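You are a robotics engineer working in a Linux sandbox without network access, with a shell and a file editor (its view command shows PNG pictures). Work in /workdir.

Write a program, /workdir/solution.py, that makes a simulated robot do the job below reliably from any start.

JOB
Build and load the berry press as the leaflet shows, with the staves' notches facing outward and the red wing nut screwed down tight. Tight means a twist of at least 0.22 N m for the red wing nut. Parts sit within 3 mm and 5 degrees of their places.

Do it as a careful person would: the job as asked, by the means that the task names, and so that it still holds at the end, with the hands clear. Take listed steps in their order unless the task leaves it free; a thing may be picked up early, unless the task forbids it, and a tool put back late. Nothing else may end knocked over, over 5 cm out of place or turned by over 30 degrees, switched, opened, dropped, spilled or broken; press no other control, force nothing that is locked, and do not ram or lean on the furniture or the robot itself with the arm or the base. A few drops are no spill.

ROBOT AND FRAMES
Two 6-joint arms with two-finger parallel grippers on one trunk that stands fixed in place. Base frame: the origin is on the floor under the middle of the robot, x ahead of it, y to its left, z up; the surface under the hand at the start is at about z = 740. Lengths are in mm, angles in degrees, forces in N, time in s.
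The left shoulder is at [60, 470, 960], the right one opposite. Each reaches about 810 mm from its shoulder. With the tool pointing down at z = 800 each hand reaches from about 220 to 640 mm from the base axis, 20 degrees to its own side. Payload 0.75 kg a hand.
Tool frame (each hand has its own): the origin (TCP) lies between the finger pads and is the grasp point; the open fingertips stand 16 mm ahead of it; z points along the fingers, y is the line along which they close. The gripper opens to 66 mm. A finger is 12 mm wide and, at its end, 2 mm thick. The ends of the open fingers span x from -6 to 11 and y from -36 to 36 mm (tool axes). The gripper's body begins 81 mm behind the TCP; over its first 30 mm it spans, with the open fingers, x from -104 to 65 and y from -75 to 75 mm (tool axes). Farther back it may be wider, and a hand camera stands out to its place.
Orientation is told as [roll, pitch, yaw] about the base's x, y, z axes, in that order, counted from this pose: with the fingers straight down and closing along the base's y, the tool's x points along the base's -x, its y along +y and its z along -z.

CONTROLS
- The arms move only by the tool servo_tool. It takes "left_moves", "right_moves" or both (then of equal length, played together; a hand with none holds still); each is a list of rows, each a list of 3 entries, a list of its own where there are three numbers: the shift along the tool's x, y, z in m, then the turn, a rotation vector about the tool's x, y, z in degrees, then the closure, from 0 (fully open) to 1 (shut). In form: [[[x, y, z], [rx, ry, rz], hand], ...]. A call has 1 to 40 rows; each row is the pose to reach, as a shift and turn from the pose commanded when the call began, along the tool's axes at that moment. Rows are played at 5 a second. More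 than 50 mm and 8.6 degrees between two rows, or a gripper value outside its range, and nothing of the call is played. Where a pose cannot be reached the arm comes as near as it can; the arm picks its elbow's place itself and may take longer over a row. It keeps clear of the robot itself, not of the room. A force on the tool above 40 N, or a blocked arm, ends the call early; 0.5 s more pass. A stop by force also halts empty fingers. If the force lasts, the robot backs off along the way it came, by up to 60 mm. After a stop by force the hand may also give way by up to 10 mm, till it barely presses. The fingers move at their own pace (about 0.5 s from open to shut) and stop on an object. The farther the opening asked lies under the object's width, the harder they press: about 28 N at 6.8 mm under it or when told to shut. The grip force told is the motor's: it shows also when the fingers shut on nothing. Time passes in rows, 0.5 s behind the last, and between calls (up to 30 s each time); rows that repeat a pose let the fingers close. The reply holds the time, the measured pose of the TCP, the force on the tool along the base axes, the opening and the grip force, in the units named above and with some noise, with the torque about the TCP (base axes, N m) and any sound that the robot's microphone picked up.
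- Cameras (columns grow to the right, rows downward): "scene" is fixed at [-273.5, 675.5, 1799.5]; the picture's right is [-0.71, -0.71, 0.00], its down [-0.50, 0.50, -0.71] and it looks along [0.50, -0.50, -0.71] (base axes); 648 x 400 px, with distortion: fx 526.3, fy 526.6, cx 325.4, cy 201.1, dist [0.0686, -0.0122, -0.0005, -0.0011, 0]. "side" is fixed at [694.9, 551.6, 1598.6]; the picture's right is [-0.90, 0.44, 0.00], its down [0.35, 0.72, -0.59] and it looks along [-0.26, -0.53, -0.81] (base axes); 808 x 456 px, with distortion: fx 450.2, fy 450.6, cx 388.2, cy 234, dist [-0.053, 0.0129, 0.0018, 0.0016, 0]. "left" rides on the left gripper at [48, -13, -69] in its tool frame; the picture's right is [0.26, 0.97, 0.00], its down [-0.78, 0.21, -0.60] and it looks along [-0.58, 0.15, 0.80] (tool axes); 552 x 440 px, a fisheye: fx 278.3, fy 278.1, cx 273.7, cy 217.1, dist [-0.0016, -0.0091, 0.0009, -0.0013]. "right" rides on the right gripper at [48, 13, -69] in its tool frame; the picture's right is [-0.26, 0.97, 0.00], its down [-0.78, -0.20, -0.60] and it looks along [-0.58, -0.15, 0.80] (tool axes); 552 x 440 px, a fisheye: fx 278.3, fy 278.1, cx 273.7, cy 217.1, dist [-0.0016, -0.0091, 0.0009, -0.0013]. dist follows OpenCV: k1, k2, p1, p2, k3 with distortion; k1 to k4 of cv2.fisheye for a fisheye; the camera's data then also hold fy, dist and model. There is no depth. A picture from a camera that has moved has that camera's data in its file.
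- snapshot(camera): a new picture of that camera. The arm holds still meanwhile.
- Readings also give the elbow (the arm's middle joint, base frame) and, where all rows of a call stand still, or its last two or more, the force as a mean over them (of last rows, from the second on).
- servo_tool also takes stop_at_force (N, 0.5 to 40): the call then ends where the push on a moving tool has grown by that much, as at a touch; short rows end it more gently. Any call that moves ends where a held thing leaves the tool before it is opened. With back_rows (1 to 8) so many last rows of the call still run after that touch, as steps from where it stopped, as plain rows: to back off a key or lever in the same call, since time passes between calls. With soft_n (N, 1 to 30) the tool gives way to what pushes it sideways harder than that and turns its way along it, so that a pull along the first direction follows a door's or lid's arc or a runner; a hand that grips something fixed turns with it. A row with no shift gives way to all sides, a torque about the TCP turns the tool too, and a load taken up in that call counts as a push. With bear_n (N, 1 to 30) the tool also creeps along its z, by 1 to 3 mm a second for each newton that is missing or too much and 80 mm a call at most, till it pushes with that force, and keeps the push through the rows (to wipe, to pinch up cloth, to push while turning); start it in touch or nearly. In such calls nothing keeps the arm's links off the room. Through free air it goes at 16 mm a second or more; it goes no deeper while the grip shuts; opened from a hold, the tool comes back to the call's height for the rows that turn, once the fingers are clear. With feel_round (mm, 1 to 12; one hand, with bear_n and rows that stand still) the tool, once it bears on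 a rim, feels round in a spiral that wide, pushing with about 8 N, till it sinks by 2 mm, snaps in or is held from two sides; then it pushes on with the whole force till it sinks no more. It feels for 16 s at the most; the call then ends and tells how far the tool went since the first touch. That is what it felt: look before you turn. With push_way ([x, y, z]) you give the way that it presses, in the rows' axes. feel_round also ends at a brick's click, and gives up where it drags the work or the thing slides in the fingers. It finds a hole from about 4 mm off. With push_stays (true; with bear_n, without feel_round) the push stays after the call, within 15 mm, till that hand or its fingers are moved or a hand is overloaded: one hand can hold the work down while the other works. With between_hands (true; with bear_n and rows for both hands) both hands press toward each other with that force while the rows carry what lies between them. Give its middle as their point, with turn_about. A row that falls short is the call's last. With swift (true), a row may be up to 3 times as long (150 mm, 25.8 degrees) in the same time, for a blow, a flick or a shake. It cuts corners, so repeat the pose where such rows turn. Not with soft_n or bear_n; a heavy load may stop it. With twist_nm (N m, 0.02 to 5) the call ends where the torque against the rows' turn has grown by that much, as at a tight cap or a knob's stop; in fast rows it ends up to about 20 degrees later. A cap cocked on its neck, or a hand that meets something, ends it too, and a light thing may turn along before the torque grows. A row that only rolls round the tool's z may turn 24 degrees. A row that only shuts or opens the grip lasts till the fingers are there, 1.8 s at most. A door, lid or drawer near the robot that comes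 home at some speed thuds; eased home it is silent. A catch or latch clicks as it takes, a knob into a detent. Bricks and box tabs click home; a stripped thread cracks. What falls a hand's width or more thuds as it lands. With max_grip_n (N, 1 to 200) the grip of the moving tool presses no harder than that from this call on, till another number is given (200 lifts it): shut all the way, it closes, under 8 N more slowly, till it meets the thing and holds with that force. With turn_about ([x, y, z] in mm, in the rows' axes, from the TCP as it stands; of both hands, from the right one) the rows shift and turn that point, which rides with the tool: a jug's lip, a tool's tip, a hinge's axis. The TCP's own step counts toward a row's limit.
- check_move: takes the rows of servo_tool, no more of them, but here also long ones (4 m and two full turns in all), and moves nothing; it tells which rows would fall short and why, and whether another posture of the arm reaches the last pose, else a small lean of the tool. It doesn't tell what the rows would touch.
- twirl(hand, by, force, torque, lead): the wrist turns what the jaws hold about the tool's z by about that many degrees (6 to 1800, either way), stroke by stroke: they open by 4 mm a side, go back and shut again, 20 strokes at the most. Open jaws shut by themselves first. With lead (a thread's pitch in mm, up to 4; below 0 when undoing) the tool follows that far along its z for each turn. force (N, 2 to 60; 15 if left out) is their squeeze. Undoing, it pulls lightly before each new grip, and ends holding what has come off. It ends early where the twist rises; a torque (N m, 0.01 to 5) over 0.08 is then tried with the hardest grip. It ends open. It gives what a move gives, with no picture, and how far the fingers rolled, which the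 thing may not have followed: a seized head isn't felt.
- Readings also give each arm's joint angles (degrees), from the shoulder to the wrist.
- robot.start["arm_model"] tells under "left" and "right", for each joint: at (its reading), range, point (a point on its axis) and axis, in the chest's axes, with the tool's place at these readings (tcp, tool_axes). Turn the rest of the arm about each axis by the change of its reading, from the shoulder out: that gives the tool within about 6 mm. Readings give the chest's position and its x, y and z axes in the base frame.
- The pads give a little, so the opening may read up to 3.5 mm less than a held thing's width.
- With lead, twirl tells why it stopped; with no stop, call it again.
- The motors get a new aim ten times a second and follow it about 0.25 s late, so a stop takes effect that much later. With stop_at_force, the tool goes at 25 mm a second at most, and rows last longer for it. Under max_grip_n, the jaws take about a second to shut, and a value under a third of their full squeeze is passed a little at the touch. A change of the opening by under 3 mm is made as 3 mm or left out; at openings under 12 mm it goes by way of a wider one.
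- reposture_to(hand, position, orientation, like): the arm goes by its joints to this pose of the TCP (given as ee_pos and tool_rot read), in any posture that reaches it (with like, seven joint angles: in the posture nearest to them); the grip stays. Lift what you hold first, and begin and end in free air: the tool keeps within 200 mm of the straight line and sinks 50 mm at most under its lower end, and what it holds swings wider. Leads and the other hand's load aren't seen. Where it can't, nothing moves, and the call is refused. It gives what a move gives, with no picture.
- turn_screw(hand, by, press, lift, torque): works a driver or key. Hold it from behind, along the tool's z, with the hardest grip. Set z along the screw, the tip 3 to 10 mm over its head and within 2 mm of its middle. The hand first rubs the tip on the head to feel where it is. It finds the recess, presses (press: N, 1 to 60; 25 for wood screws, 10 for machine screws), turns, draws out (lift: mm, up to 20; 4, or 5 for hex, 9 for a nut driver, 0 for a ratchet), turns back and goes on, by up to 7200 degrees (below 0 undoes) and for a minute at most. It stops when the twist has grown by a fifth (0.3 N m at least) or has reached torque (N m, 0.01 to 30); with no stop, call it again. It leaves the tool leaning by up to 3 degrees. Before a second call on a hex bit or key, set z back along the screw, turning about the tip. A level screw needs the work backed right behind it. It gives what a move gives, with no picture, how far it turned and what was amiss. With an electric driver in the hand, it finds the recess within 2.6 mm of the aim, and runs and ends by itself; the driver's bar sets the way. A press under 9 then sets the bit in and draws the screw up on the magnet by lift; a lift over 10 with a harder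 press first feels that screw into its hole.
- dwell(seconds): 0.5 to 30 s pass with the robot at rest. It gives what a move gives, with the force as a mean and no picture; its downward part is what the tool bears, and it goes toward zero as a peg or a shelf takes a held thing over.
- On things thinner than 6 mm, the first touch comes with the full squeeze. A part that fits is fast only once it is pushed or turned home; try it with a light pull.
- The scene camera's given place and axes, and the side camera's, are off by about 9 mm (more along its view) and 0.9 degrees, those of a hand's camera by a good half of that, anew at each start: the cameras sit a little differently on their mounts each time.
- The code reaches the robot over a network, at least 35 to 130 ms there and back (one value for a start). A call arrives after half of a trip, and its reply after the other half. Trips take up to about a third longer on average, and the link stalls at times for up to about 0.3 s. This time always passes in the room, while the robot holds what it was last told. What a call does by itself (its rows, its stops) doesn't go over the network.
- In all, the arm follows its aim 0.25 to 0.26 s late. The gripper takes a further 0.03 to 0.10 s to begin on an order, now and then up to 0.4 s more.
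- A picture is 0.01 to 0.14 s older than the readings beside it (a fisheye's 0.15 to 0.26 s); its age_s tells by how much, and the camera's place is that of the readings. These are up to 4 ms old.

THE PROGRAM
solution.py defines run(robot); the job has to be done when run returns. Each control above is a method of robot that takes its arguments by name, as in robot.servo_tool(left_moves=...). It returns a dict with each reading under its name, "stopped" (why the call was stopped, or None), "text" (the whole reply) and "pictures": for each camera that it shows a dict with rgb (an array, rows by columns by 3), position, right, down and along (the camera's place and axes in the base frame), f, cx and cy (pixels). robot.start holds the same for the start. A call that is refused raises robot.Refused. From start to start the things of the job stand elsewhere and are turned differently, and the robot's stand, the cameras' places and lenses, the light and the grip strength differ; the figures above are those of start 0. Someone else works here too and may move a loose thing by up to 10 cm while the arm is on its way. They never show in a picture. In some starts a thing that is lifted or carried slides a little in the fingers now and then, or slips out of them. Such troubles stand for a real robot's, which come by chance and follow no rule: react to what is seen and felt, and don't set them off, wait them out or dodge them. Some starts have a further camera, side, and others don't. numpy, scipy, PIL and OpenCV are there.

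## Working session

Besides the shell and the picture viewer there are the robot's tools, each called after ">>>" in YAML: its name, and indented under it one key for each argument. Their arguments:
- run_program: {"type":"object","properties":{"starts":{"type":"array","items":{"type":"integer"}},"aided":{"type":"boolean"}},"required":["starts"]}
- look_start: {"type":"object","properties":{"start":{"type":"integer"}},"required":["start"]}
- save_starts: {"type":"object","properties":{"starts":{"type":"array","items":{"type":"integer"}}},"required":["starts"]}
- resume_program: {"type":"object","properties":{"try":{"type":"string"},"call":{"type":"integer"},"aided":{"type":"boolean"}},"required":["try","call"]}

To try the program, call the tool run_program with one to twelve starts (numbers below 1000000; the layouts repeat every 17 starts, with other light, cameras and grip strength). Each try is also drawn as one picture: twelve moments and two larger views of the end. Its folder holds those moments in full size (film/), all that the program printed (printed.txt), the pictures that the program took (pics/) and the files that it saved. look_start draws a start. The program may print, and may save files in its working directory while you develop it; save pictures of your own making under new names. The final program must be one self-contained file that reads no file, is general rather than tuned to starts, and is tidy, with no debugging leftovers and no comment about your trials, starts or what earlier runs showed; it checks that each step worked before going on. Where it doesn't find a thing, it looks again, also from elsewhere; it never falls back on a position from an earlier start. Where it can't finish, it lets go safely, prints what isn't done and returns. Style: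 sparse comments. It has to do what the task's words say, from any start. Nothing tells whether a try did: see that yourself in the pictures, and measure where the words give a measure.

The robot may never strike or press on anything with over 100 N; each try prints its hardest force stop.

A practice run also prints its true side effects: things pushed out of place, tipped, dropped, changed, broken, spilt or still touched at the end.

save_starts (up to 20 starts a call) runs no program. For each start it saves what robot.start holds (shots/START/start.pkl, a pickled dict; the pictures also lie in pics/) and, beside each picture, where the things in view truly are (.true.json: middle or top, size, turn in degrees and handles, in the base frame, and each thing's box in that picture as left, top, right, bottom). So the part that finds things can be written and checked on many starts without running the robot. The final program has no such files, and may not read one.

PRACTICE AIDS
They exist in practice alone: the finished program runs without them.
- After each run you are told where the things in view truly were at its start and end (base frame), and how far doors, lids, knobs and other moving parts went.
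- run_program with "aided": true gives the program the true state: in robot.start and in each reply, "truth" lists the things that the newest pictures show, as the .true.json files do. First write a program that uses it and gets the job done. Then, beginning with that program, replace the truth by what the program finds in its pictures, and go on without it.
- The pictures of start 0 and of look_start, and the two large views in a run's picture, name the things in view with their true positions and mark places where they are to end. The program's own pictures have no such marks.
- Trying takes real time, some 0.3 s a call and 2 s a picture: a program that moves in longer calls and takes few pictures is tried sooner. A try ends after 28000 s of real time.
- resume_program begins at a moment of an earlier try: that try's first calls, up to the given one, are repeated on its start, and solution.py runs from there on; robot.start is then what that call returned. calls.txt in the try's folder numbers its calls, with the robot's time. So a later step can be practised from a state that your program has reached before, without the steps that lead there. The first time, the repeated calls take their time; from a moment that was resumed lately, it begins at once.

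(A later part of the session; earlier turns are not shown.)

```bash
cd /workdir && cat src/45_plan.py src/55_planner.py
```

```text
# ---------------------------------------------------------------- planning

class Grasp:
    """The tool's pose on a part, with the fingertip pads at a point of it. The open fingers come in at `entry`."""

    def __init__(self, point, yaw, tilt, width, slack=12.0, cost=0.0, pad=(4, 0, 8), aside=(0, 0, 0), roll=0, skew=0 * EX):
        self.pads = pose(*pad) @ DOWN @ turn(EY * -tilt)
        self.T = pose(*point, yaw) @ turn(EX * roll) @ inv(self.pads)
        self.entry = pose(*aside) @ self.T @ pose(*pad) @ turn(skew) @ inv(pose(*pad))
        self.width, self.opening, self.cost = width, min(width + slack, OPEN), cost

    def fouls(self, kind):
        """Whether the part would meet the hand anywhere but at the pads."""
        x, y, z = apply(inv(self.T), kind.shape.skin(4)).T
        return ((z < -55) | ((z < 18) & (abs(x - 2) < 13 - 0.3 * z) & (abs(y) > self.width / 2 + 2))).any()


def pinches(kind, across, width, sites, depths, skews=()):
    """Grasps from all round a closing axis, the fingertips that far past points of a part; closing turns it out of a skew."""
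    yaw, roll = {'x': (90, 0), 'y': (0, 0), 'z': (0, 90)}[across]
    grasps = []
    for site, depth, flip, tilt in product(sites, depths, (0, 180), range(0, 360, 15)):
        cost = norm(site - kind.middle) / 30 + (max(depths) - depth) / 6
        ways = [Grasp(site, yaw, tilt, width, 9 + min(norm(skew) / 2, 9), cost + norm(skew) / 8, (4, 0, 16 - depth), roll=roll + flip, skew=skew)
                for skew in (0 * EX, *skews)]
        grasps += ways * (not ways[0].fouls(kind))
    return grasps


TILTS = (0, 12, -12, 24, -24, 35, -35, 40, -40, 45, -45)
GRASPS = {
    STAVE: [Grasp((0, -2.7, 87.5), yaw, tilt, 8.6, 5.5, aside=(0, -1, 0)) for yaw in (0, 180) for tilt in TILTS]
    + [Grasp((0, y, z), yaw, tilt, 29, 7, 1.0) for y, z in ((-2, 88), (0, 83)) for yaw in (90, 270) for tilt in TILTS],
    BAG: [Grasp((x, -0.5 - x * x / 400, z), yaw, tilt, 36.5 - x * x / 200, 8, (x / 14) ** 2 + (z - 44) / 10)
          for x in (0, 19, -19, 24, -24) for z in (44, 50) for yaw in (0, 180) for tilt in TILTS],
    HOOP: [Grasp(polar(a, r, 11.5), a + yaw, tilt, width, 8, cost) for yaw in (90, 270) for tilt in TILTS[:5]
           for a, r, width, cost in [(0, 79.2, 24.5, 0)] + [(a, 70, 6, 1) for a in (36, 72, 108, 144)]]
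    + [Grasp((84, 0, 11), yaw, tilt, 21, 10, 6) for yaw in (0, 180) for tilt in TILTS],
    BOARD: [Grasp((0, 1.5, 31), yaw, tilt, 15, 9) for yaw in range(0, 360, 30) for tilt in TILTS],
    BLOCK: [Grasp((0, 0, 26), 0, tilt, 56) for tilt in TILTS]
    + [Grasp((0, y, 26), 90, tilt, 24, 9, abs(y) / 20) for y in (0, 14, -14) for tilt in TILTS],
    PLATE: [Grasp((0, 0, 16), 0, tilt, 31.6, 16) for tilt in TILTS],
    NUT: [Grasp((0, 0, 15), 0, tilt, 33.2, 16) for tilt in TILTS]
    + [Grasp((0, 0, 16), yaw, tilt, 33.2, 16, 1.0) for yaw in (30, -30) for tilt in TILTS[:7]],
}
SKEWS = (20 * EX, -20 * EX, 20 * EZ, -20 * EZ)
STAVE_SITES, BLOCK_SITES = [(0, 0, z) for z in (14, 32, 50, 68)], [(0, 0, 18), (0, 15, 18)]
RIGHTING = {
    BAG: pinches(BAG, 'z', 62, [(x, -abs(x) / 6, 31) for x in (0, 22, -22)], [4]) + pinches(BAG, 'y', 37, [(0, 0, 31)], [-8, 4], SKEWS),
    STAVE: pinches(STAVE, 'x', 29, STAVE_SITES, [0, 3], SKEWS) + pinches(STAVE, 'y', 14, STAVE_SITES, [-4, 3], SKEWS),
    HOOP: [],
    BOARD: pinches(BOARD, 'z', 13.7, [polar(a, 45, 6.9) - 26.5 * EY for a in range(15, 166, 25)], [8], SKEWS[:2])
    + pinches(BOARD, 'y', 45.5, [(0, 3.8, 6.9)], [4]),
    BLOCK: pinches(BLOCK, 'x', 23, BLOCK_SITES, [-3, 3], SKEWS) + pinches(BLOCK, 'z', 35, BLOCK_SITES, [-3, 3], SKEWS)
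    + pinches(BLOCK, 'y', 56, BLOCK_SITES[:1], [-3, 3]),
    PLATE: pinches(PLATE, 'z', 5.5, [(0, 30, 2.7)], [6], (40 * EX, -40 * EX)),
    NUT: pinches(NUT, 'y', 33.2, [(0, 0, 12)], [8], SKEWS) + pinches(NUT, 'z', 24.8, [(0, 10, 12.4)], [8], SKEWS)
    + pinches(NUT, 'y', 10.6, [(30, 0, 16)], [6], SKEWS) + pinches(NUT, 'z', 19, [(27, 0, 15)], [3]),
}
TIPPING = {  # turns from which a part falls onto its foot
    BAG: [polar(60, 36), polar(-60, 36), polar(120, 30), polar(-120, 30)],
    BOARD: [a * EX for a in (30, 45, 55)],
    PLATE: [a * EX for a in (45, 55)],
    NUT: [a * EX for a in (36, -36, 42, -42)] + [a * EY for a in (40, -40, 60, -60, 76, -76)],
}
LYING = {  # turns at which it stays lying
    BAG: [90 * EX, -90 * EX],
    STAVE: [90 * EX, -90 * EX, 90 * EY, -90 * EY],
    BOARD: [90 * EX, 127 * EX],
    BLOCK: [90 * EX, -90 * EX, 90 * EY, -90 * EY],
    PLATE: [180 * EX],
    NUT: [90 * EX, -90 * EX, 180 * EX],
}
BACK = 45.0


class Thing:
    def __init__(self, kind, T):
        self.kind, self.T, self.seat = kind, T, None
        self.amiss = self.jammed = self.shaken = False
        self.failures, self.drags = Counter(), 0

    @property
    def tumbled(self):
        return not self.seat and lean_of(self.T) > 2

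    def points(self):
        return apply(self.T, self.kind.shape.skin(1.5))

    def distrust(self, side, grasp):
        """What earlier failures of this grasp and of ones like it add to its cost."""
        return sum(2 * n / (1 + sum(gap(other.entry, grasp.entry)) / 25) for (hand, other), n in self.failures.items() if hand == side)


class Relief:
    """The heights of all that stands on the table, widened by several margins."""

    CELL, CORNER, SIZE = 1.5, np.array([60.0, -900.0]), (600, 1200)
    MARGINS = (1.5, 3, 4.5, 7.5, 12, 18)

    def __init__(self, points):
        heights = np.full(self.SIZE, TABLE - 20, np.float32)
        np.maximum.at(heights, self.cells(points), points[:, 2])
        discs = [cv2.getStructuringElement(cv2.MORPH_ELLIPSE, (int(2 * m / self.CELL) + 1,) * 2) for m in self.MARGINS]
        self.levels = [cv2.dilate(heights, disc) + m / 2 for m, disc in zip(self.MARGINS, discs)]

    def cells(self, P):
        return tuple(np.clip((P[:, :2] - self.CORNER) / self.CELL, 0, np.subtract(self.SIZE, 1)).astype(int).T)

    def drop(self, P):
        """How far the points can sink before they meet something."""
        return (P[:, 2] - np.maximum(self.levels[0][self.cells(P)], TABLE)).min()

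    def crowd(self, P):
        """The share of the points that are in or near something."""
        return np.mean([P[:, 2] <= level[self.cells(P)] for level in self.levels])

    def room(self, P):
        """The widest margin that all the points keep."""
        cells, room = self.cells(P), 0.0
        for margin, level in zip(self.MARGINS, self.levels):
            if (P[:, 2] <= level[cells]).any():
                break
            room = margin
        return room


def forearm(side, q):
    """Points along the underside of the forearm."""
    T = pose(*SHOULDER[side], q[0]) @ turn(EY * q[1]) @ pose(*UPPER) @ turn(EY * q[2])
    return apply(T, [(20, y, z) for y in (-20, 0, 20) for z in range(100, 320, 20)]) - 15 * EZ


def reachable(side, T, reach=REACH):
    w = wrist(side, T)
    if norm(w) > reach or norm(w[:2]) < 170 or w[0] < 70:
        return False
    q = joints(side, T)
    return abs(q[3]) < 80 and 15 < q[4] < 120 and abs(q[5]) < 166


def leeway(side, T):
    """How far the hand keeps from the platform that the arms stand on."""
    return (apply(T, hand_cloud(side, OPEN)[::4])[:, ::2] - PLATFORM).max(1).min()


def lean_to_reach(side, T, point):
    """The pose, tipped toward the shoulder about a point of the tool as far as the arm's length needs."""
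    pivot, axis = pose(*apply(T, point)), unit(np.cross(wrist(side, T), EZ))
    for angle in np.arange(0, 40, 0.5):
        leaned = pivot @ turn(axis * angle) @ inv(pivot) @ T
        if norm(wrist(side, leaned)) <= REACH:
            break
    return leaned


def slant(side, T, opening):
    """What the hand's lean at a pose costs; inf if it lies too flat or meets the table."""
    lean = lean_of(T @ DOWN)
    if lean > 65:
        return np.inf
    heights = hand_cloud(side, opening) @ T[2, :3] + T[2, 3] - TABLE
    return (lean / 30) ** 2 if heights.min() > 2 and heights[:len(HANDS[side].skin(7))].min() > 12 else np.inf


def rate(side, T, opening, relief, rise):
    """What it costs to have the fingers open at a pose, come there from behind and rise from there; inf if it can't be."""
    leaning, stretch = slant(side, T, opening), norm(wrist(side, shifted(T, rise * EZ)))
    if leaning == np.inf or stretch > REACH or not reachable(side, T) or not reachable(side, T @ pose(z=-BACK), REACH + BACK):
        return np.inf
    P, q = apply(T, hand_cloud(side, opening)), joints(side, T)
    room = relief.room(P)
    for back in (15, 30, BACK) if room and lean_of(T @ DOWN) > 1 else ():
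        room = min(room, relief.room(P - back * T[:3, 2]))
    if not room:
        return np.inf
    overhead, free = relief.room(forearm(side, q)), min(leeway(side, T), leeway(side, T @ pose(z=-BACK)))
    if overhead < 7.5 or free < 0:
        return np.inf
    strain = max(0, stretch - 562) / 14 + (q[5] / 200) ** 2 + max(0, 30 - q[4]) / 10
    return 9 / room + leaning + strain + max(0, 20 - free) / 4 + (18 - overhead) / 2


def station(side, kind, T, grasp, relief, rise, period=None):
    """The best way to hold a part at a pose, among those that its symmetry allows: cost and the part's pose."""
    poses = [T @ pose(yaw=a) for a in range(0, 360, period or kind.period)]
    return min(((rate(side, P @ grasp.T, grasp.opening, relief, rise), P) for P in poses), key=lambda option: option[0])


def skewed(side, kind, T, grasp, relief, rise):
    """The best way to take a loose block askew, so that the closing fingers turn it square."""
    poses = [(abs(a) / 8, T @ pose(yaw=a + b)) for a in (15, -15, 28, -28) for b in (0, 180)]
    return min(((extra + rate(side, P @ grasp.T, OPEN, relief, rise), P) for extra, P in poses), key=lambda option: option[0])


def route(side, start, goal, cloud, point, relief, lowest):
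    """Joint angles from one tool pose up, over all that is in the way and down to another."""
    def raised(T, level):
        for _ in range(3):
            T = lean_to_reach(side, shifted(T, EZ * max(0, level - apply(T, cloud)[:, 2].min())), point)
        return T

    def column(T, level):
        low = apply(T, cloud)[:, 2].min()
        return [T] + [raised(T, z) for z in np.arange(level, low, -12)[::-1]]

    def free(T):
        return leeway(side, T) > 10 and relief.room(np.vstack([apply(T, cloud), forearm(side, joints(side, T))])) >= 12

    def drawn_in(T):
        w = wrist(side, T) * [1, 1, 0]
        return shifted(T, unit(w) * min(0, 340 - norm(w)))

    for stops in ([start, goal], [start, drawn_in(start), drawn_in(goal), goal]):
        Q = [joints(side, T) for T in stops]
        Q = np.vstack([np.linspace(a, b, int(np.abs((b - a) * [3, 3, 3, 1, 1, 0.5]).max() / 6) + 2) for a, b in zip(Q, Q[1:])])
        line = [forward(side, q) for q in Q]
        levels = np.array([next((z for z in range(lowest, 1010, 22) if free(raised(T, z))), 1010) for T in line])
        if levels.max() < 1010:
            break
        log('NO FREE ROUTE', len(stops))  #D
    levels = maximum_filter1d(levels, 7)
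    levels = np.minimum(np.maximum.accumulate(levels), np.maximum.accumulate(levels[::-1])[::-1])
    over = [raised(T, z) for T, z in zip(line, levels)]
    return [joints(side, T) for T in column(start, levels[0]) + over + column(goal, levels[-1])[::-1]]


# ---------------------------------------------------------------- choosing moves

def clearance(seat):
    """How far a part has to rise to be free."""
    return seat.depth + 5 if seat else 20


def handiness(shoulder, origin, p):
    """What it costs to use a place of the table for something that comes from the origin."""
    return norm(p - origin) + 3 * abs(norm((p - shoulder)[:2]) - 430)


def cheapest(ways, count):
    """The best few of some ways to hold a part, for each arm."""
    ranked = sorted(ways, key=lambda key: ways[key][0] + key[1].cost)
    return [key for side in SHOULDER for key in [key for key in ranked if key[0] == side][:count]]


class Planner(Bench):
    @staticmethod
    def holds(kind, T, relief, rise, how=station):
        """Cost and pose for each arm and grasp that can hold a part there."""
        found = {(side, grasp): how(side, kind, T, grasp, relief, rise) for side in SHOULDER for grasp in GRASPS[kind]}
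        return {key: value for key, value in found.items() if value[0] < np.inf}

    def takes(self, thing):
        """The ways to take a part from where it is."""
        relief = self.relief(thing)
        found = self.holds(thing.kind, thing.T, relief, clearance(thing.seat))
        if thing.kind is BLOCK and not thing.seat and min([cost for cost, _ in found.values()], default=np.inf) > 4:
            askew = self.holds(BLOCK, thing.T, relief, clearance(None), skewed)
            found = {key: value for key, value in askew.items() if key[1].width < 30} | found
        return found

    def spots(self, kind, relief, order, tight=False, rest=None):
        """Free poses on the table, in the order of a cost of their places."""
        nearest = max(self.front + (10 if tight else kind.radius - 10), 245)
        places = [np.array([x, y, TABLE]) for x in np.arange(nearest, 640, 20) for y in range(-560, 561, 20)]
        period, rest, skin = kind.period if rest is None else 360, np.eye(4) if rest is None else rest, kind.shape.skin(4)
        cloud = np.vstack([skin, apply(rest, skin)]) * [1, 1, 0]
        for p in sorted(places, key=order)[:500]:
            for yaw in range(0, period, 45):
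                if relief.room(apply(pose(*p, yaw), cloud)) >= (7.5 if tight else 12):
                    yield pose(*p, yaw) @ rest

    def halts(self, thing, seat, relief):
        """Where a part may be put down to be taken up anew: the pose, the seat if it is one, and what that costs."""
        for other in SEATS[thing.kind]:
            if other is not seat and all(t.seat is not other for t in self.things):
                yield self.base @ other.at, other, 7 if other.play else 3
        for tight in (False, True):
            for T in self.spots(thing.kind, relief, lambda p: max(norm((p - s)[:2]) for s in SHOULDER.values()), tight):
                yield T, None, (20 if thing.kind is STAVE else 3) + 10 * tight

    def righting(self, thing):
        """A move that gets a fallen part onto its foot, or else lays it down where this can be done."""
        kind, relief, options = thing.kind, self.relief(thing), []
        feet = [(kind.resting(way), 0) for way in (0 * EX, 180 * EX)[:1 + kind.reversible]]
        feet += [(kind.resting(way), 1 + norm(way) / 30) for way in TIPPING.get(kind, [])]
        lying = [(kind.resting(way), None) for way in LYING.get(kind, [])]
        twins = [thing.T @ pose(yaw=a) for a in range(0, 360, max(kind.period, 30))]
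        for side in SHOULDER:
            def cost(T, grasp):
                return rate(side, T, grasp.opening, relief, clearance(None))

            def best(prices, count):
                return sorted((grasp for grasp in prices if prices[grasp] < np.inf), key=prices.get)[:count]

            def bare(T, grasp):
                return slant(side, shifted(T, TABLE * EZ), grasp.opening)
            picks = {g: min(((cost(T @ g.entry, g), T) for T in twins), key=lambda way: way[0]) for g in GRASPS[kind] + RIGHTING[kind]}
            prices = {g: price + g.cost + thing.distrust(side, g) for g, (price, _) in picks.items() if price < np.inf}
            finishes = {g: g.cost + min(bare(rest @ g.T, g) + extra for rest, extra in feet) for g in RIGHTING[kind] if prices}
            for rest, extra in feet + lying:
                usable, enough = best({g: price + bare(rest @ g.T, g) for g, price in prices.items()}, 10), len(options) + 100
                onward = best({g: price + bare(rest @ g.entry, g) for g, price in finishes.items() if extra is None}, 12)
                order = partial(handiness, SHOULDER[side], thing.T[:3, 3])
                for goal in islice(self.spots(kind, relief, order, rest=rest), 400 if usable and (onward or extra is not None) else 0):
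                    ends = {g: prices[g] + cost(goal @ g.T, g) for g in usable}
                    if min(ends.values()) < np.inf:
                        then = 4 + min(finishes[g] + cost(goal @ g.entry, g) for g in onward) if onward else extra
                        options += [(ends[g] + then, thing, self.arms[side], g, picks[g][1], goal, None) for g in best(ends, 10) if then < np.inf]
                    if len(options) > enough:
                        break
        choice = min(options, key=lambda o: o[0], default=[np.inf])
        log('RIGHT', kind.name, 'cost %.1f' % choice[0], len(options), choice[0] < np.inf and lean_of(choice[5]))  #D
        return choice[1:] if choice[0] < np.inf else None

    def dragging(self, thing):
        """The arm, the tool's pose on a part's back and the shift that get it the most room."""
        relief, P, middle = self.relief(thing), thing.points(), apply(thing.T, thing.kind.middle)
        tracks = [[polar(way, length) for length in (0, 15, 30, 45)] for way in range(0, 360, 30)]
        crowds = [sum(relief.crowd(P[::9] + shift) for shift in track) for track in tracks]
        sites = [middle] + [middle + polar(a, 0.6 * thing.kind.radius) for a in range(0, 360, 45)]
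        tops = [P[np.argmax(P[:, 2] - np.linalg.norm((P - site)[:, :2], axis=1))] for site in sites]
        options = []
        for side, top, yaw, tilt in product(SHOULDER, tops, range(0, 360, 45), (0, 25, -25)):
            touch = pose(*top, yaw) @ turn(EY * tilt) @ DOWN @ pose(-4, 0, -16)
            for i in np.argsort(crowds)[:3]:
                cost = max(rate(side, shifted(touch, shift + 6 * EZ), 0, relief, 20) for shift in tracks[i])
                options.append((cost + 20 * crowds[i] + norm(top - middle) / 5, self.arms[side], touch, tracks[i][-1]))
        best = min(options, key=lambda o: o[0])
        log('DRAG FREE', thing.kind.name, best[0], best[2][:3, 3] - middle, best[3])  #D
        return best[1:] if best[0] < np.inf else None

    def plan(self, things, seat):
        """The next move toward filling a seat: thing, arm, grasp, the thing's pose, its goal and the seat there."""
        kind, picks, options = seat.kind, {thing: self.takes(thing) for thing in things}, []
        if kind is STAVE:
            awkward = [t for t in things if picks[t] and min(cost + key[1].cost * 9 for key, (cost, _) in picks[t].items()) > 9]
            things = [t for t in things if t.seat] or awkward or things
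        relief = self.relief(*things[:len(things) == 1], *[t for t in things if t.seat is seat])
        if kind is HOOP:
            relief = self.relief(*things, *self.of(STAVE))
        ends = self.holds(kind, self.base @ seat.at, relief, clearance(seat), partial(station, period=15) if kind is NUT else station)
        if kind in (PLATE, NUT):
            ends = {key: (cost + (lean_of(key[1].T @ DOWN) / 20) ** 2, T) for key, (cost, T) in ends.items()}

        def pair(thing, places, then, there):
            for key in picks[thing].keys() & places.keys():
                cost = picks[thing][key][0] + places[key][0] + key[1].cost + then + thing.distrust(*key)
                options.append((cost, thing, self.arms[key[0]], key[1], picks[thing][key][1], places[key][1], there))
        for thing in things:
            pair(thing, ends, 0, seat)
        if ends and min([o[0] for o in options], default=99) > (8 if seat.narrow else 11):
            thing = min(things, key=lambda t: min([cost for cost, _ in picks[t].values()], default=np.inf))
            first, last = cheapest(picks[thing], 12), cheapest(ends, 12)
            relief, enough = self.relief(thing), len(options) + 100
            for T, there, extra in self.halts(thing, seat, relief) if first else ():
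                rise = clearance(there)
                onward = min(station(side, kind, T, grasp, relief, rise)[0] + ends[side, grasp][0] + grasp.cost for side, grasp in last)
                if onward < np.inf:
                    places = {key: station(key[0], kind, T, key[1], relief, rise) for key in (picks[thing] if there else first)}
                    pair(thing, {key: place for key, place in places.items() if place[0] < np.inf}, onward + extra, there)
                if len(options) > enough:
                    break
        best = min(options, key=lambda o: o[0], default=[np.inf])
        log('plan', kind.name, SEATS[kind].index(seat), 'cost %.1f' % best[0], len(ends), [len(p) for p in picks.values()])  #D
        return best[1:] if best[0] < np.inf else None

    @staticmethod
    def awkwardness(p):
        """About how many extra moves the job takes with the base at this point."""
        left, right = (norm((p - SHOULDER[side])[:2]) for side in ('left', 'right'))
        ring = np.array([p + polar(a, 62) for a in range(0, 360, 18)])
        far = [np.linalg.norm((ring - SHOULDER[side])[:, :2], axis=1) > 564 for side in ('left', 'right')]
        if min(left, right) > 530 or (far[0] & far[1]).any():
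            return 100 + min(left, right) / 100
        return far[0].sum() * 0.6 + np.clip((right - 570) / 16, 0, 7)

    def better_place(self):
        """A pull on the base that pays, if any: the arm, the shift, and the parts that lie in the way."""
        here = self.base[:3, 3]
        movable = [t for t in self.things if t.kind not in (STAVE, BAG)]
        fixed = np.vstack([t.points()[::5] for t in self.things + self.fixtures if t not in movable] + [self.walls])
        trees = [cKDTree(P[:, :2]) for P in [fixed] + [t.points()[::5] for t in movable]]
        feet = np.vstack([BASE.skin(4), SPOUT.skin(4)]) @ self.base[:3, :3].T
        feet = feet[np.linalg.norm(feet[:, :2], axis=1) > 100][::4, :2]

        def room(p):
            return np.array([min(tree.query(feet + p[:2])[0].min(), tree.query(p[:2])[0] - 98) for tree in trees])
        needed, best = np.minimum(room(here) - 1, 12), (self.awkwardness(here), None, None, [])
        for side, aslant, length in product(SHOULDER, span(24, 6), range(20, 200, 10)):
            shift = polar(heading(SHOULDER[side] - here) + aslant, length)
            goal = here + shift
            cost = max(self.awkwardness(goal + polar(a, 7)) for a in (-45, 45)) + 1 + length / 120 + (aslant / 14) ** 2
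            if cost >= best[0] or goal[0] < min(self.front + 100, here[0]) or room(goal)[0] < 18:
                continue
            blocked = (room(goal) < 18) | (np.array([room(p) for p in np.linspace(here, goal, 10)]) < needed).any(0)
            cost += 2.5 * blocked.sum()
            if not blocked[0] and cost < best[0] and self.rim_grasp(side, shift) is not None:
                best = cost, side, shift, [t for t, b in zip(movable, blocked[1:]) if b]
        return best[1:]

    def clearing(self, thing, shift):
        """A move that takes a part out of the way of the base."""
        kind, relief = thing.kind, self.relief(thing)
        picks = self.takes(thing)
        first = sorted(picks, key=lambda key: picks[key][0] + key[1].cost)[:10]
        track = np.linspace(self.base[:3, 3], self.base[:3, 3] + shift, 10)
        home = SHOULDER[min(SHOULDER, key=lambda side: norm(thing.T[:3, 3] - SHOULDER[side]))]

        def order(p):
            close = np.linalg.norm(track - p, axis=1).min() < 145 + kind.radius
            return norm(p - thing.T[:3, 3]) + 3 * max(0, abs(norm((p - home)[:2]) - 430) - 110) + 1e4 * close
        for T in self.spots(kind, relief, order):
            for side, grasp in first:
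                cost, goal = station(side, kind, T, grasp, relief, clearance(None))
                if cost < 3.5:
                    return thing, self.arms[side], grasp, picks[side, grasp][1], goal, None
        return None

    def rim_grasp(self, side, shift):
        """A tool pose on the base's rim from which an arm can draw it that way."""
        poses = [pose(*self.base[:3, 3], heading(shift)) @ Grasp((94.2, 0, 59.5), yaw, 0, 5).T for yaw in (90, 270)]
        return next((T for T in poses if reachable(side, T) and reachable(side, shifted(T, 1.3 * shift))), None)
```

```bash
cd /workdir && cat src/50_bench.py
```

```text
# ---------------------------------------------------------------- the bench

class Seat:
    """A place on the press: its pose on the base and the depth to which it holds a part.

    The part comes from `aside` to the `mouth` and goes down by `stages`; into a `narrow` one it creeps.
    It slides home by itself from the height `fall`, and is in when it seems no higher than `proud`.
    Where the seat doesn't guide it, `play` is how far off it may end.
    """

    def __init__(self, kind, at, depth, stages, aside=(0, 0), mouth=(0, 0), narrow=False, fall=0.0, proud=4.0, play=None):
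        self.kind, self.at, self.depth, self.stages = kind, at, depth, stages
        self.aside, self.mouth, self.narrow = pose(*aside), pose(*mouth), narrow
        self.fall, self.proud, self.play = fall, proud, play

    def error(self, T):
        """How far a part at this pose on the base is from its place, along and about the seat's axes."""
        T = inv(self.at) @ T
        spin = wrap(yaw_of(T), self.kind.period) * (self.kind not in (PLATE, NUT))
        return np.r_[apply(T, self.kind.middle) - self.kind.middle, lean_of(T), spin]

    def rejects(self, T):
        d = self.error(T)
        return bool(d[2] > self.proud or d[3] > 12 or (abs(d[4]) > 3.3 and self.kind is not STAVE) or (self.play and norm(d[:2]) > self.play))


LOAD, THREAD = FLOOR + 62, 195.0
SEATS = {
    BAG: [Seat(BAG, pose(yaw=a) @ pose(y=29.5, z=FLOOR), 17.5, [7.5], (0, 12), play=1.9) for a in (0, 180)],
    STAVE: [Seat(STAVE, pose(yaw=a) @ pose(y=62.7, z=FLOOR), 17.5, [7.5], (0, 8), proud=8) for a in range(0, 360, 36)],
    HOOP: [Seat(HOOP, pose(z=FLOOR + 77.6), 18, [], fall=10.5, play=2.0)],
    BOARD: [Seat(BOARD, pose(yaw=a) @ pose(y=27.5, z=LOAD), 33, [29, 24, 18], (0, 12), (0, -1.6), narrow=True, play=2.2)
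            for a in (0, 180)],
    BLOCK: [Seat(BLOCK, pose(yaw=a) @ pose(x=24, z=LOAD + 13.7), 27, [17, 6], (10, 0), (2, 0), play=2.0) for a in (0, 180)],
    PLATE: [Seat(PLATE, pose(z=LOAD + 49.7), SPINDLE_TOP - LOAD - 49.7, [49, 43, 30], narrow=True)],
    NUT: [Seat(NUT, pose(z=THREAD), SPINDLE_TOP - THREAD, [11], narrow=True, fall=3)],
}
SWEEPS = ([(-5, 250, -5), (25, 250, -5), (55, 270, -5), (55, 470, 8), (25, 470, 8), (-5, 470, 8)],
          [(-20, 380, 0), (10, 360, 0), (40, 360, 0), (70, 400, 0), (40, 520, 15), (10, 520, 15), (10, 210, -15), (40, 210, -15)])
ARM_DOUBT, TUMBLED = (4, 4, 3, 0.6, 0.6, 0.6), (6, 6, 6, 3, 3, 8)
PLAY = {BAG: (2, 1, 2.5, 1.5, 0.5, 5), HOOP: (2.5, 0.7, 2.5, 4, 5, 2.5)}


class Unfinished(Exception):
    pass


class Bench:
    """What is known of the table, and the ways to look at it and to move over it."""

    def __init__(self, robot):
        self.arms = {side: Arm(robot, side) for side in SHOULDER}
        self.base = self.front = self.busy = None
        self.things, self.missing, self.fixtures, self.walls = [], [], [], np.zeros((0, 3))

    def of(self, kind):
        return [thing for thing in self.things if thing.kind is kind]

    def at_press(self, thing):
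        return norm((apply(thing.T, thing.kind.middle) - self.base[:3, 3])[:2]) < 140

    def relief(self, *without):
        press = apply(self.base, np.vstack([BASE.skin(1.5), SPINDLE.skin(1.5), SPOUT.skin(1.5)]))
        loose = [thing.points() for thing in self.things + self.fixtures if thing not in without]
        return Relief(np.vstack([press, self.walls + 330 * EZ] + loose))

    @staticmethod
    def outlook(side, angle, radius, tilt, z=1030):
        angle *= -np.sign(SHOULDER[side][1])
        return pose(*(SHOULDER[side] + polar(angle, radius))[:2], z, angle) @ turn(EY * -tilt) @ DOWN

    def cloud(self, arm):
        """Points of the hand and its load in the tool's frame, and the lowest of them."""
        if arm.held:
            shape = arm.held.kind.shape
            return np.vstack([hand_cloud(arm.side, round(arm.width)), apply(arm.grip, shape.skin(4))]), arm.grip[:3, 3]
        return hand_cloud(arm.side, round(arm.width)), np.array([4.0, 0, 16])

    def travel(self, arm, goal):
        if self.busy not in (None, arm):
            self.park(self.busy)
        self.busy = arm
        if not arm.synced:
            arm.sync()
        path = route(arm.side, arm.tool, goal, *self.cloud(arm), self.relief(arm.held), 780 if arm.held else 825)
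        arm.sag = SAG
        arm.follow(path + np.linspace(0, arm.offset - arm.bias, len(path)), CARRY if arm.held else FAST)
        arm.offset = arm.bias
        log('arrived', change(goal, arm.tool))  #D

    def park(self, arm):
        self.busy = None
        goal = self.outlook(arm.side, -10, 260, 0, 1060)
        if self.base is None:
            arm.follow([joints(arm.side, goal)], FAST, 0)
        else:
            self.travel(arm, goal)
        self.busy = None

    def sweep(self, arm, goals):
        shots = []
        for goal in goals:
            if self.base is None:
                arm.follow([joints(arm.side, goal)], FAST)
            else:
                self.travel(arm, goal)
            shots.append((arm.picture(), arm.q))
        self.park(arm)
        return shots

    def closeups(self, side):
        """Tool poses from which an arm sees the base from as near as it can."""
        for aslant in (-25, 25):
            yaw = heading(self.base[:3, 3] - SHOULDER[side]) + aslant
            reach = (self.base[:3, 3] - polar(yaw, 110) - SHOULDER[side]) * [1, 1, 0]
            p = SHOULDER[side] + unit(reach) * min(norm(reach), 590)
            yield lean_to_reach(side, pose(*p[:2], 985, yaw) @ DOWN, np.zeros(3))

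    def tune_arms(self, shots):
        base, offsets = calibrate([arm.view(*shot) for arm in shots for shot in shots[arm]])
        if base is not None:
            self.base = base
            for arm in shots:
                arm.offset = arm.bias = offsets[arm.side]
            log('base', offset(base), offsets)  #D

    def survey(self):
        """Looks the table over, tunes cameras and arms on the base, and notes where the parts are."""
        for arm in self.arms.values():
            arm.sync()
            self.park(arm)
        shots = {arm: [] for arm in self.arms.values()}
        for places in SWEEPS:
            for arm in shots:
                shots[arm] += self.sweep(arm, [self.outlook(arm.side, *place) for place in places])
                arm.tune_camera(shots[arm])
            self.tune_arms(shots)
            if self.base is None:
                continue
            for arm in shots:
                shots[arm] += self.sweep(arm, self.closeups(arm.side))
            self.tune_arms(shots)
            views = [arm.view(*shot) for arm in shots for shot in shots[arm]]
            self.front, self.walls, self.things, self.fixtures = table_front(views), walls(views), [], []
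            log('front', self.front)  #D
            if min([self.gather(views, kind) for kind in (HOOP, STAVE, BAG, NUT, PLATE, BLOCK, BOARD)]) > 0.3:
                break
        if self.base is None:
            raise Unfinished('the press base was not found')
        for kind, seats in SEATS.items():
            while len(self.of(kind)) < len(seats):
                self.find(Thing(kind, self.base))

    def overlooks(self, p):
        """Arms and tool poses from which a point of the table and its surroundings can be seen."""
        side = min(SHOULDER, key=lambda side: norm(p - SHOULDER[side]))
        reach, inward = (p - SHOULDER[side])[:2], -np.sign(SHOULDER[side][1])
        for aslant, short in ((0, 70), (14, 130), (-14, 130), (0, 0)):
            radius = np.clip(norm(reach) - short, 210, 470)
            tilt = np.clip((norm(reach) - short - radius) / 6, -15, 20)
            T = self.outlook(side, np.clip(inward * heading(reach) + aslant, -30, 70), radius, tilt)
            yield self.arms[side], T @ pose(yaw=2.2 * inward * aslant)

    def lose(self, thing):
        """Gives up a part's place. A stave is looked for later, when those in the rack no longer hide it."""
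        log('LOST', thing.kind.name, thing.T[:3, 3])  #D
        self.things.remove(thing)
        hidden = any(norm((thing.T - t.T)[:2, 3]) < 130 for t in self.of(STAVE) if not t.seat and not t.tumbled)
        if thing.kind is STAVE and hidden and not self.at_press(thing):
            self.missing.append(thing)
        else:
            self.find(thing)

    def witness(self, arm, goal, colour):
        self.travel(arm, goal)
        if arm.width < OPEN - 4:
            arm.open()
        press = apply(self.base, np.vstack([BASE.skin(1.5), SPINDLE.skin(1.5)]))
        return Witness(arm.view(), colour, [press] + [t.points() for t in self.things + self.fixtures if t.kind is not HEAP])

    def places(self, p, reach):
        """A grid of points round a place, at several heights over what stands there."""
        x, y = np.clip(p[0] + span(reach, 6), self.front - 30, 690), np.clip(p[1] + span(reach, 6), -700, 700)
        P, relief = np.stack(np.meshgrid(np.unique(x), np.unique(y), 0.0), -1), self.relief()
        ground = np.maximum(relief.levels[0][relief.cells(P.reshape(-1, 3))], TABLE).reshape(*P.shape[:3], 1)
        return P + (ground + np.array([[6], [18], [35], [60]])) * EZ

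    def find(self, thing):
        """Looks for a part: first near the place where it was, then all over the table."""
        kind, p, witnesses, tried = thing.kind, thing.T[:3, 3], [], []
        near = list(self.overlooks(p))
        tours = [(near[:1], 0), (near[1:3], 170), (near[3:], 250)]
        tours += [([(arm, self.outlook(side, *place)) for place in sweep], 1200) for sweep in SWEEPS for side, arm in self.arms.items()]
        shaken, thing.shaken, thing.seat, thing.amiss = thing.shaken, True, None, False
        for tour, reach in tours:
            with self.avoiding(p):
                witnesses += [self.witness(arm, goal, kind.shape.colour) for arm, goal in tour]
            for witness in witnesses[-len(tour):]:
                witness.view.own += [Body(t.kind.parts, t.T, seen=0) for t in self.of(kind)]
            bodies = [body for witness in witnesses[-len(tour):] for body in spot(witness.view, kind)]
            bodies = sorted((b for b in bodies if b.merit > 0.2 and self.vacant(b)), key=lambda b: -b.merit)
            log('search', *[(round(float(b.merit), 2), offset(b.T)[[0, 1, 2, 5]]) for b in bodies[:3]])  #D
            if bodies and bodies[0].merit > 0.3 and not shaken:
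                thing.T = bodies[0].T
                return self.things.append(thing)
            hints = [b.T[:3, 3] for b in bodies[:1]] + list(leads(witnesses, self.places(p, reach), kind.radius)) if reach else []
            for hint in islice((h for h in hints if all(norm((h - old)[:2]) > 40 for old in tried)), 3):
                tried.append(hint)
                if self.study(thing, hint, [b.T for b in bodies]):
                    return self.things.append(thing)
        raise Unfinished('the ' + kind.name + ' was not found again')

    @contextmanager
    def avoiding(self, p):
        """Keeps the hands off a place where something may stand."""
        self.fixtures.append(Thing(HEAP, pose(p[0], p[1], TABLE)))
        try:
            yield
        finally:
            self.fixtures.pop()

    def vantages(self, p):
        """An arm and tool poses from which it sees a point from near by and from several sides."""
        side, relief = min(SHOULDER, key=lambda side: norm(p - SHOULDER[side])), self.relief()
        goals = []
        for aslant in (-90, -45, 0, 45, 90):
            points = [np.array([-60, 0, height]) for height in (110, 150, 190)]
            ways = [lean_to_reach(side, pose(*p, heading(p - SHOULDER[side]) + aslant) @ pose(*point) @ DOWN, point) for point in points]
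            goals += [T for T in ways if rate(side, T, OPEN, relief, 0) < np.inf and relief.room(apply(T, hand_cloud(side, OPEN))) > 7][:1]
        return self.arms[side], goals

    def study(self, thing, p, hunches):
        """Looks at a place from several sides for a part in any attitude; False if it isn't there."""
        kind, places, middle = thing.kind, self.places(p, max(42, thing.kind.radius)).reshape(-1, 3), pose(*thing.kind.middle)
        with self.avoiding(p):
            arm, goals = self.vantages(np.r_[p[:2], np.median(places[:, 2]) - 5])
            witnesses = [self.witness(arm, goal, ON_TABLE.get(kind.shape.colour, kind.shape.colour)) for goal in goals]
        if not witnesses:
            return False
        search, fits = Search(kind, witnesses, self.relief()), []
        for T in search.variants(search.best(places)) + [T @ middle for T in hunches if norm((T[:3, 3] - p)[:2]) < 50][:2]:
            probe, scores = Thing(kind, T @ inv(middle)), []
            for witness in witnesses:
                body = self.look(arm, {probe: TUMBLED}, False, 12, copy(witness.view))[1][probe]
                scores.append((body.score, body.count))
                probe.T = body.T if body.score > 0.4 and body.count > 25 else probe.T
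            scores, counts = np.transpose(scores)
            fits.append((np.average(scores, weights=counts), search.score((probe.T @ middle)[None])[1][0], counts.sum(), probe.T))
            log('  fit', *fits[-1][:3], T[:3, 3], T[2, :3], scores)  #D
        edges, colour, count, T = max(fits, key=lambda f: f[0] + 0.5 * f[1] + 0.04 * f[3][2, 2])
        log('study', kind.name, p, len(goals), edges, colour, count, apply(T, kind.middle), 'lean %.0f' % lean_of(T), true_pose(kind, T))  #D
        if edges < 0.4 or colour < max(0.025, 0.52 - edges) or count < 80 or apply(T, kind.middle)[0] > 700:
            return False
        thing.T = kind.settled(T)
        return True

    def check_base(self, arm):
        view, bodies = self.look(arm, press=True, reach=20)
        if view.score > 0.5:
            arm.adopt(view)
        return view.score > 0.5

    def place_base(self, arm):
        """Measures where the base has been shifted to, and takes along what is seated on it; False if it isn't seen."""
        pic, steady, fits = arm.picture(), (1, 1, 3, 0.5, 0.5, 0.3), []
        found = sight_base(arm.view(pic), steady, yaw_of(self.base))
        load = [(t.kind.shape, inv(self.base) @ t.T) for t in self.things if t.seat]
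        for spin in span(18, 9):
            view, body = arm.view(pic), Body(PRESS + load, (found[1] if found else self.base) @ pose(yaw=spin), (8, 8, 0, 0, 0, 3))
            fit(view, [body], steady, 24)
            fits.append((view, body))
        view, body = max(fits, key=lambda f: f[1].score)
        log('place base %.2f' % body.score, bool(found), change(self.base, body.T))  #D
        show(view, {'press': body})  #D
        if body.score < (0.42 if load else 0.63):
            return False
        for thing in self.things:
            thing.T = body.T @ inv(self.base) @ thing.T if thing.seat else thing.T
        self.base = body.T
        arm.adopt(view)
        return True

    def find_base(self):
        for arm, goal in self.overlooks(self.base[:3, 3]):
            self.travel(arm, goal)
            if self.place_base(arm):
                return
        raise Unfinished('the press base was not found again')

    def vacant(self, body):
        """Whether a body that was seen can be a further part, going by the ones that are known."""
        kind, eye = body.kind, body.view.camera[:3, 3]
        p = apply(body.T, kind.middle)
        if any(np.linalg.norm((t.points() - p)[:, :2], axis=1).min() < 8 for t in self.things):
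            return False
        known = [(t.kind.shape, t.T, 1) for t in self.things]
        explained = covered(eye, eye + 3 * (apply(body.T @ kind.parts[0][1], kind.shape.skin(6)) - eye), known).mean()
        return explained < 0.5 and norm((p - self.base[:3, 3])[:2]) > 80 and p[0] > self.front - 50

    def gather(self, views, kind):
        """Adds the missing parts of a kind that the views show; returns the least merit among them."""
        merits = [1.0]
        for group, fixture, shifts in ((STAVE_ROWS, RACK, span(88, 44)), (BAG_PAIR, TRAY, [0])):
            best = group.shape is kind.shape and not self.of(kind) and spot_group(views, group, shifts)
            if best and best.merit > 0.2:
                facing = best.T @ pose(yaw=180 * (best.T[0, 1] > 0))
                self.things += [Thing(kind, facing @ at) for _, at in group.parts]
                self.fixtures.append(Thing(fixture, best.T))
                merits.append(best.merit)
                log('group', group.name, offset(best.T), best.merit)  #D
        if len(self.of(kind)) < len(SEATS[kind]):
            for body in sorted((body for view in views for body in spot(view, kind)), key=lambda b: -b.merit):
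                if len(self.of(kind)) < len(SEATS[kind]) and body.merit > 0.2 and self.vacant(body):
                    self.things.append(Thing(kind, body.T))
                    merits.append(body.merit)
                    log('found', kind.name, offset(body.T), body.merit)  #D
        return min(merits) * (len(self.of(kind)) == len(SEATS[kind]))

    @staticmethod
    def feel_grip(arm, view):
        """Measures how the part sits in the fingers: much as before, unless the picture speaks against that."""
        play = np.array(PLAY.get(arm.held.kind, (2.5, 0.7, 2.5, 1.5, 5, 2.5)))
        droop, twist = (span(2 * s, 2) if s > 3 else [0] for s in play[3::2])
        pitch = span(12, 1.5) if play[4] > 3 else [0]
        kept, slid = (Body(arm.held.kind.parts, arm.grip, share * play, held=True, pivot=arm.grasp.pads) for share in (0.25, 1))
        swing(view, slid, [span(6, 2), [0], span(6, 2), droop, pitch, twist])
        fit(view, [slid], reach=6)
        fit(view, [kept], reach=3)
        best = slid if slid.score > max(kept.score + 0.03, 0.32) else kept
        log('grip %.2f %.2f' % (kept.score, slid.score), best.d)  #D
        arm.grip = best.T

    def look(self, arm, doubts=None, press=False, reach=14, view=None):
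        """Fits the press and the doubted things to a picture, and to a new one the held part; returns the view and the bodies."""
        fresh, view, doubts = not view, view or arm.view(), doubts or {}
        view.masks.update({colour: view.mask(shade) for colour, shade in (ON_PRESS if press or arm.held else ON_TABLE).items()})
        if arm.held and fresh:
            self.feel_grip(arm, view)
        bodies = {'press': Body(PRESS, self.base, seen=press)}
        for thing in dict.fromkeys([*self.things, *doubts]):
            if thing is arm.held:
                bodies[thing] = Body(thing.kind.parts, arm.grip, held=True)
            elif norm(thing.T[:3, 3] - view.camera[:3, 3]) < 330 or thing in doubts:
                middle = pose(*apply(thing.T, thing.kind.middle), yaw_of(thing.T))
                bodies[thing] = Body(thing.kind.parts, thing.T, doubts.get(thing, 0), pivot=middle, seen=thing in doubts)
        fit(view, list(bodies.values()), ARM_DOUBT, reach)
        show(view, bodies)  #D
        return view, bodies

    def register(self, arm, doubts=None, reach=16):
        """Measures where the hand is over the press, searching round the expected place; False if the press isn't there."""
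        views = [self.look(arm, doubts, True, reach)[0]]
        for shift in sorted(product(span(24, 12), span(24, 12), [0]), key=norm):
            if views[-1].score > 0.43:
                break
            view = arm.view(views[0].pic)
            view.tool = shifted(view.tool, shift)
            views.append(self.look(arm, doubts, True, 16, view)[0])
        views[0].score += 0.1
        view = max(views, key=lambda view: view.score)
        log('aim %.2f' % (view.score - 0.1 * (view is views[0])), 'TRIES %d' % len(views) if len(views) > 1 else '', change(arm.tool, view.tool))  #D
        if view.score > 0.33:
            arm.adopt(view)
        return view.score > 0.33
```

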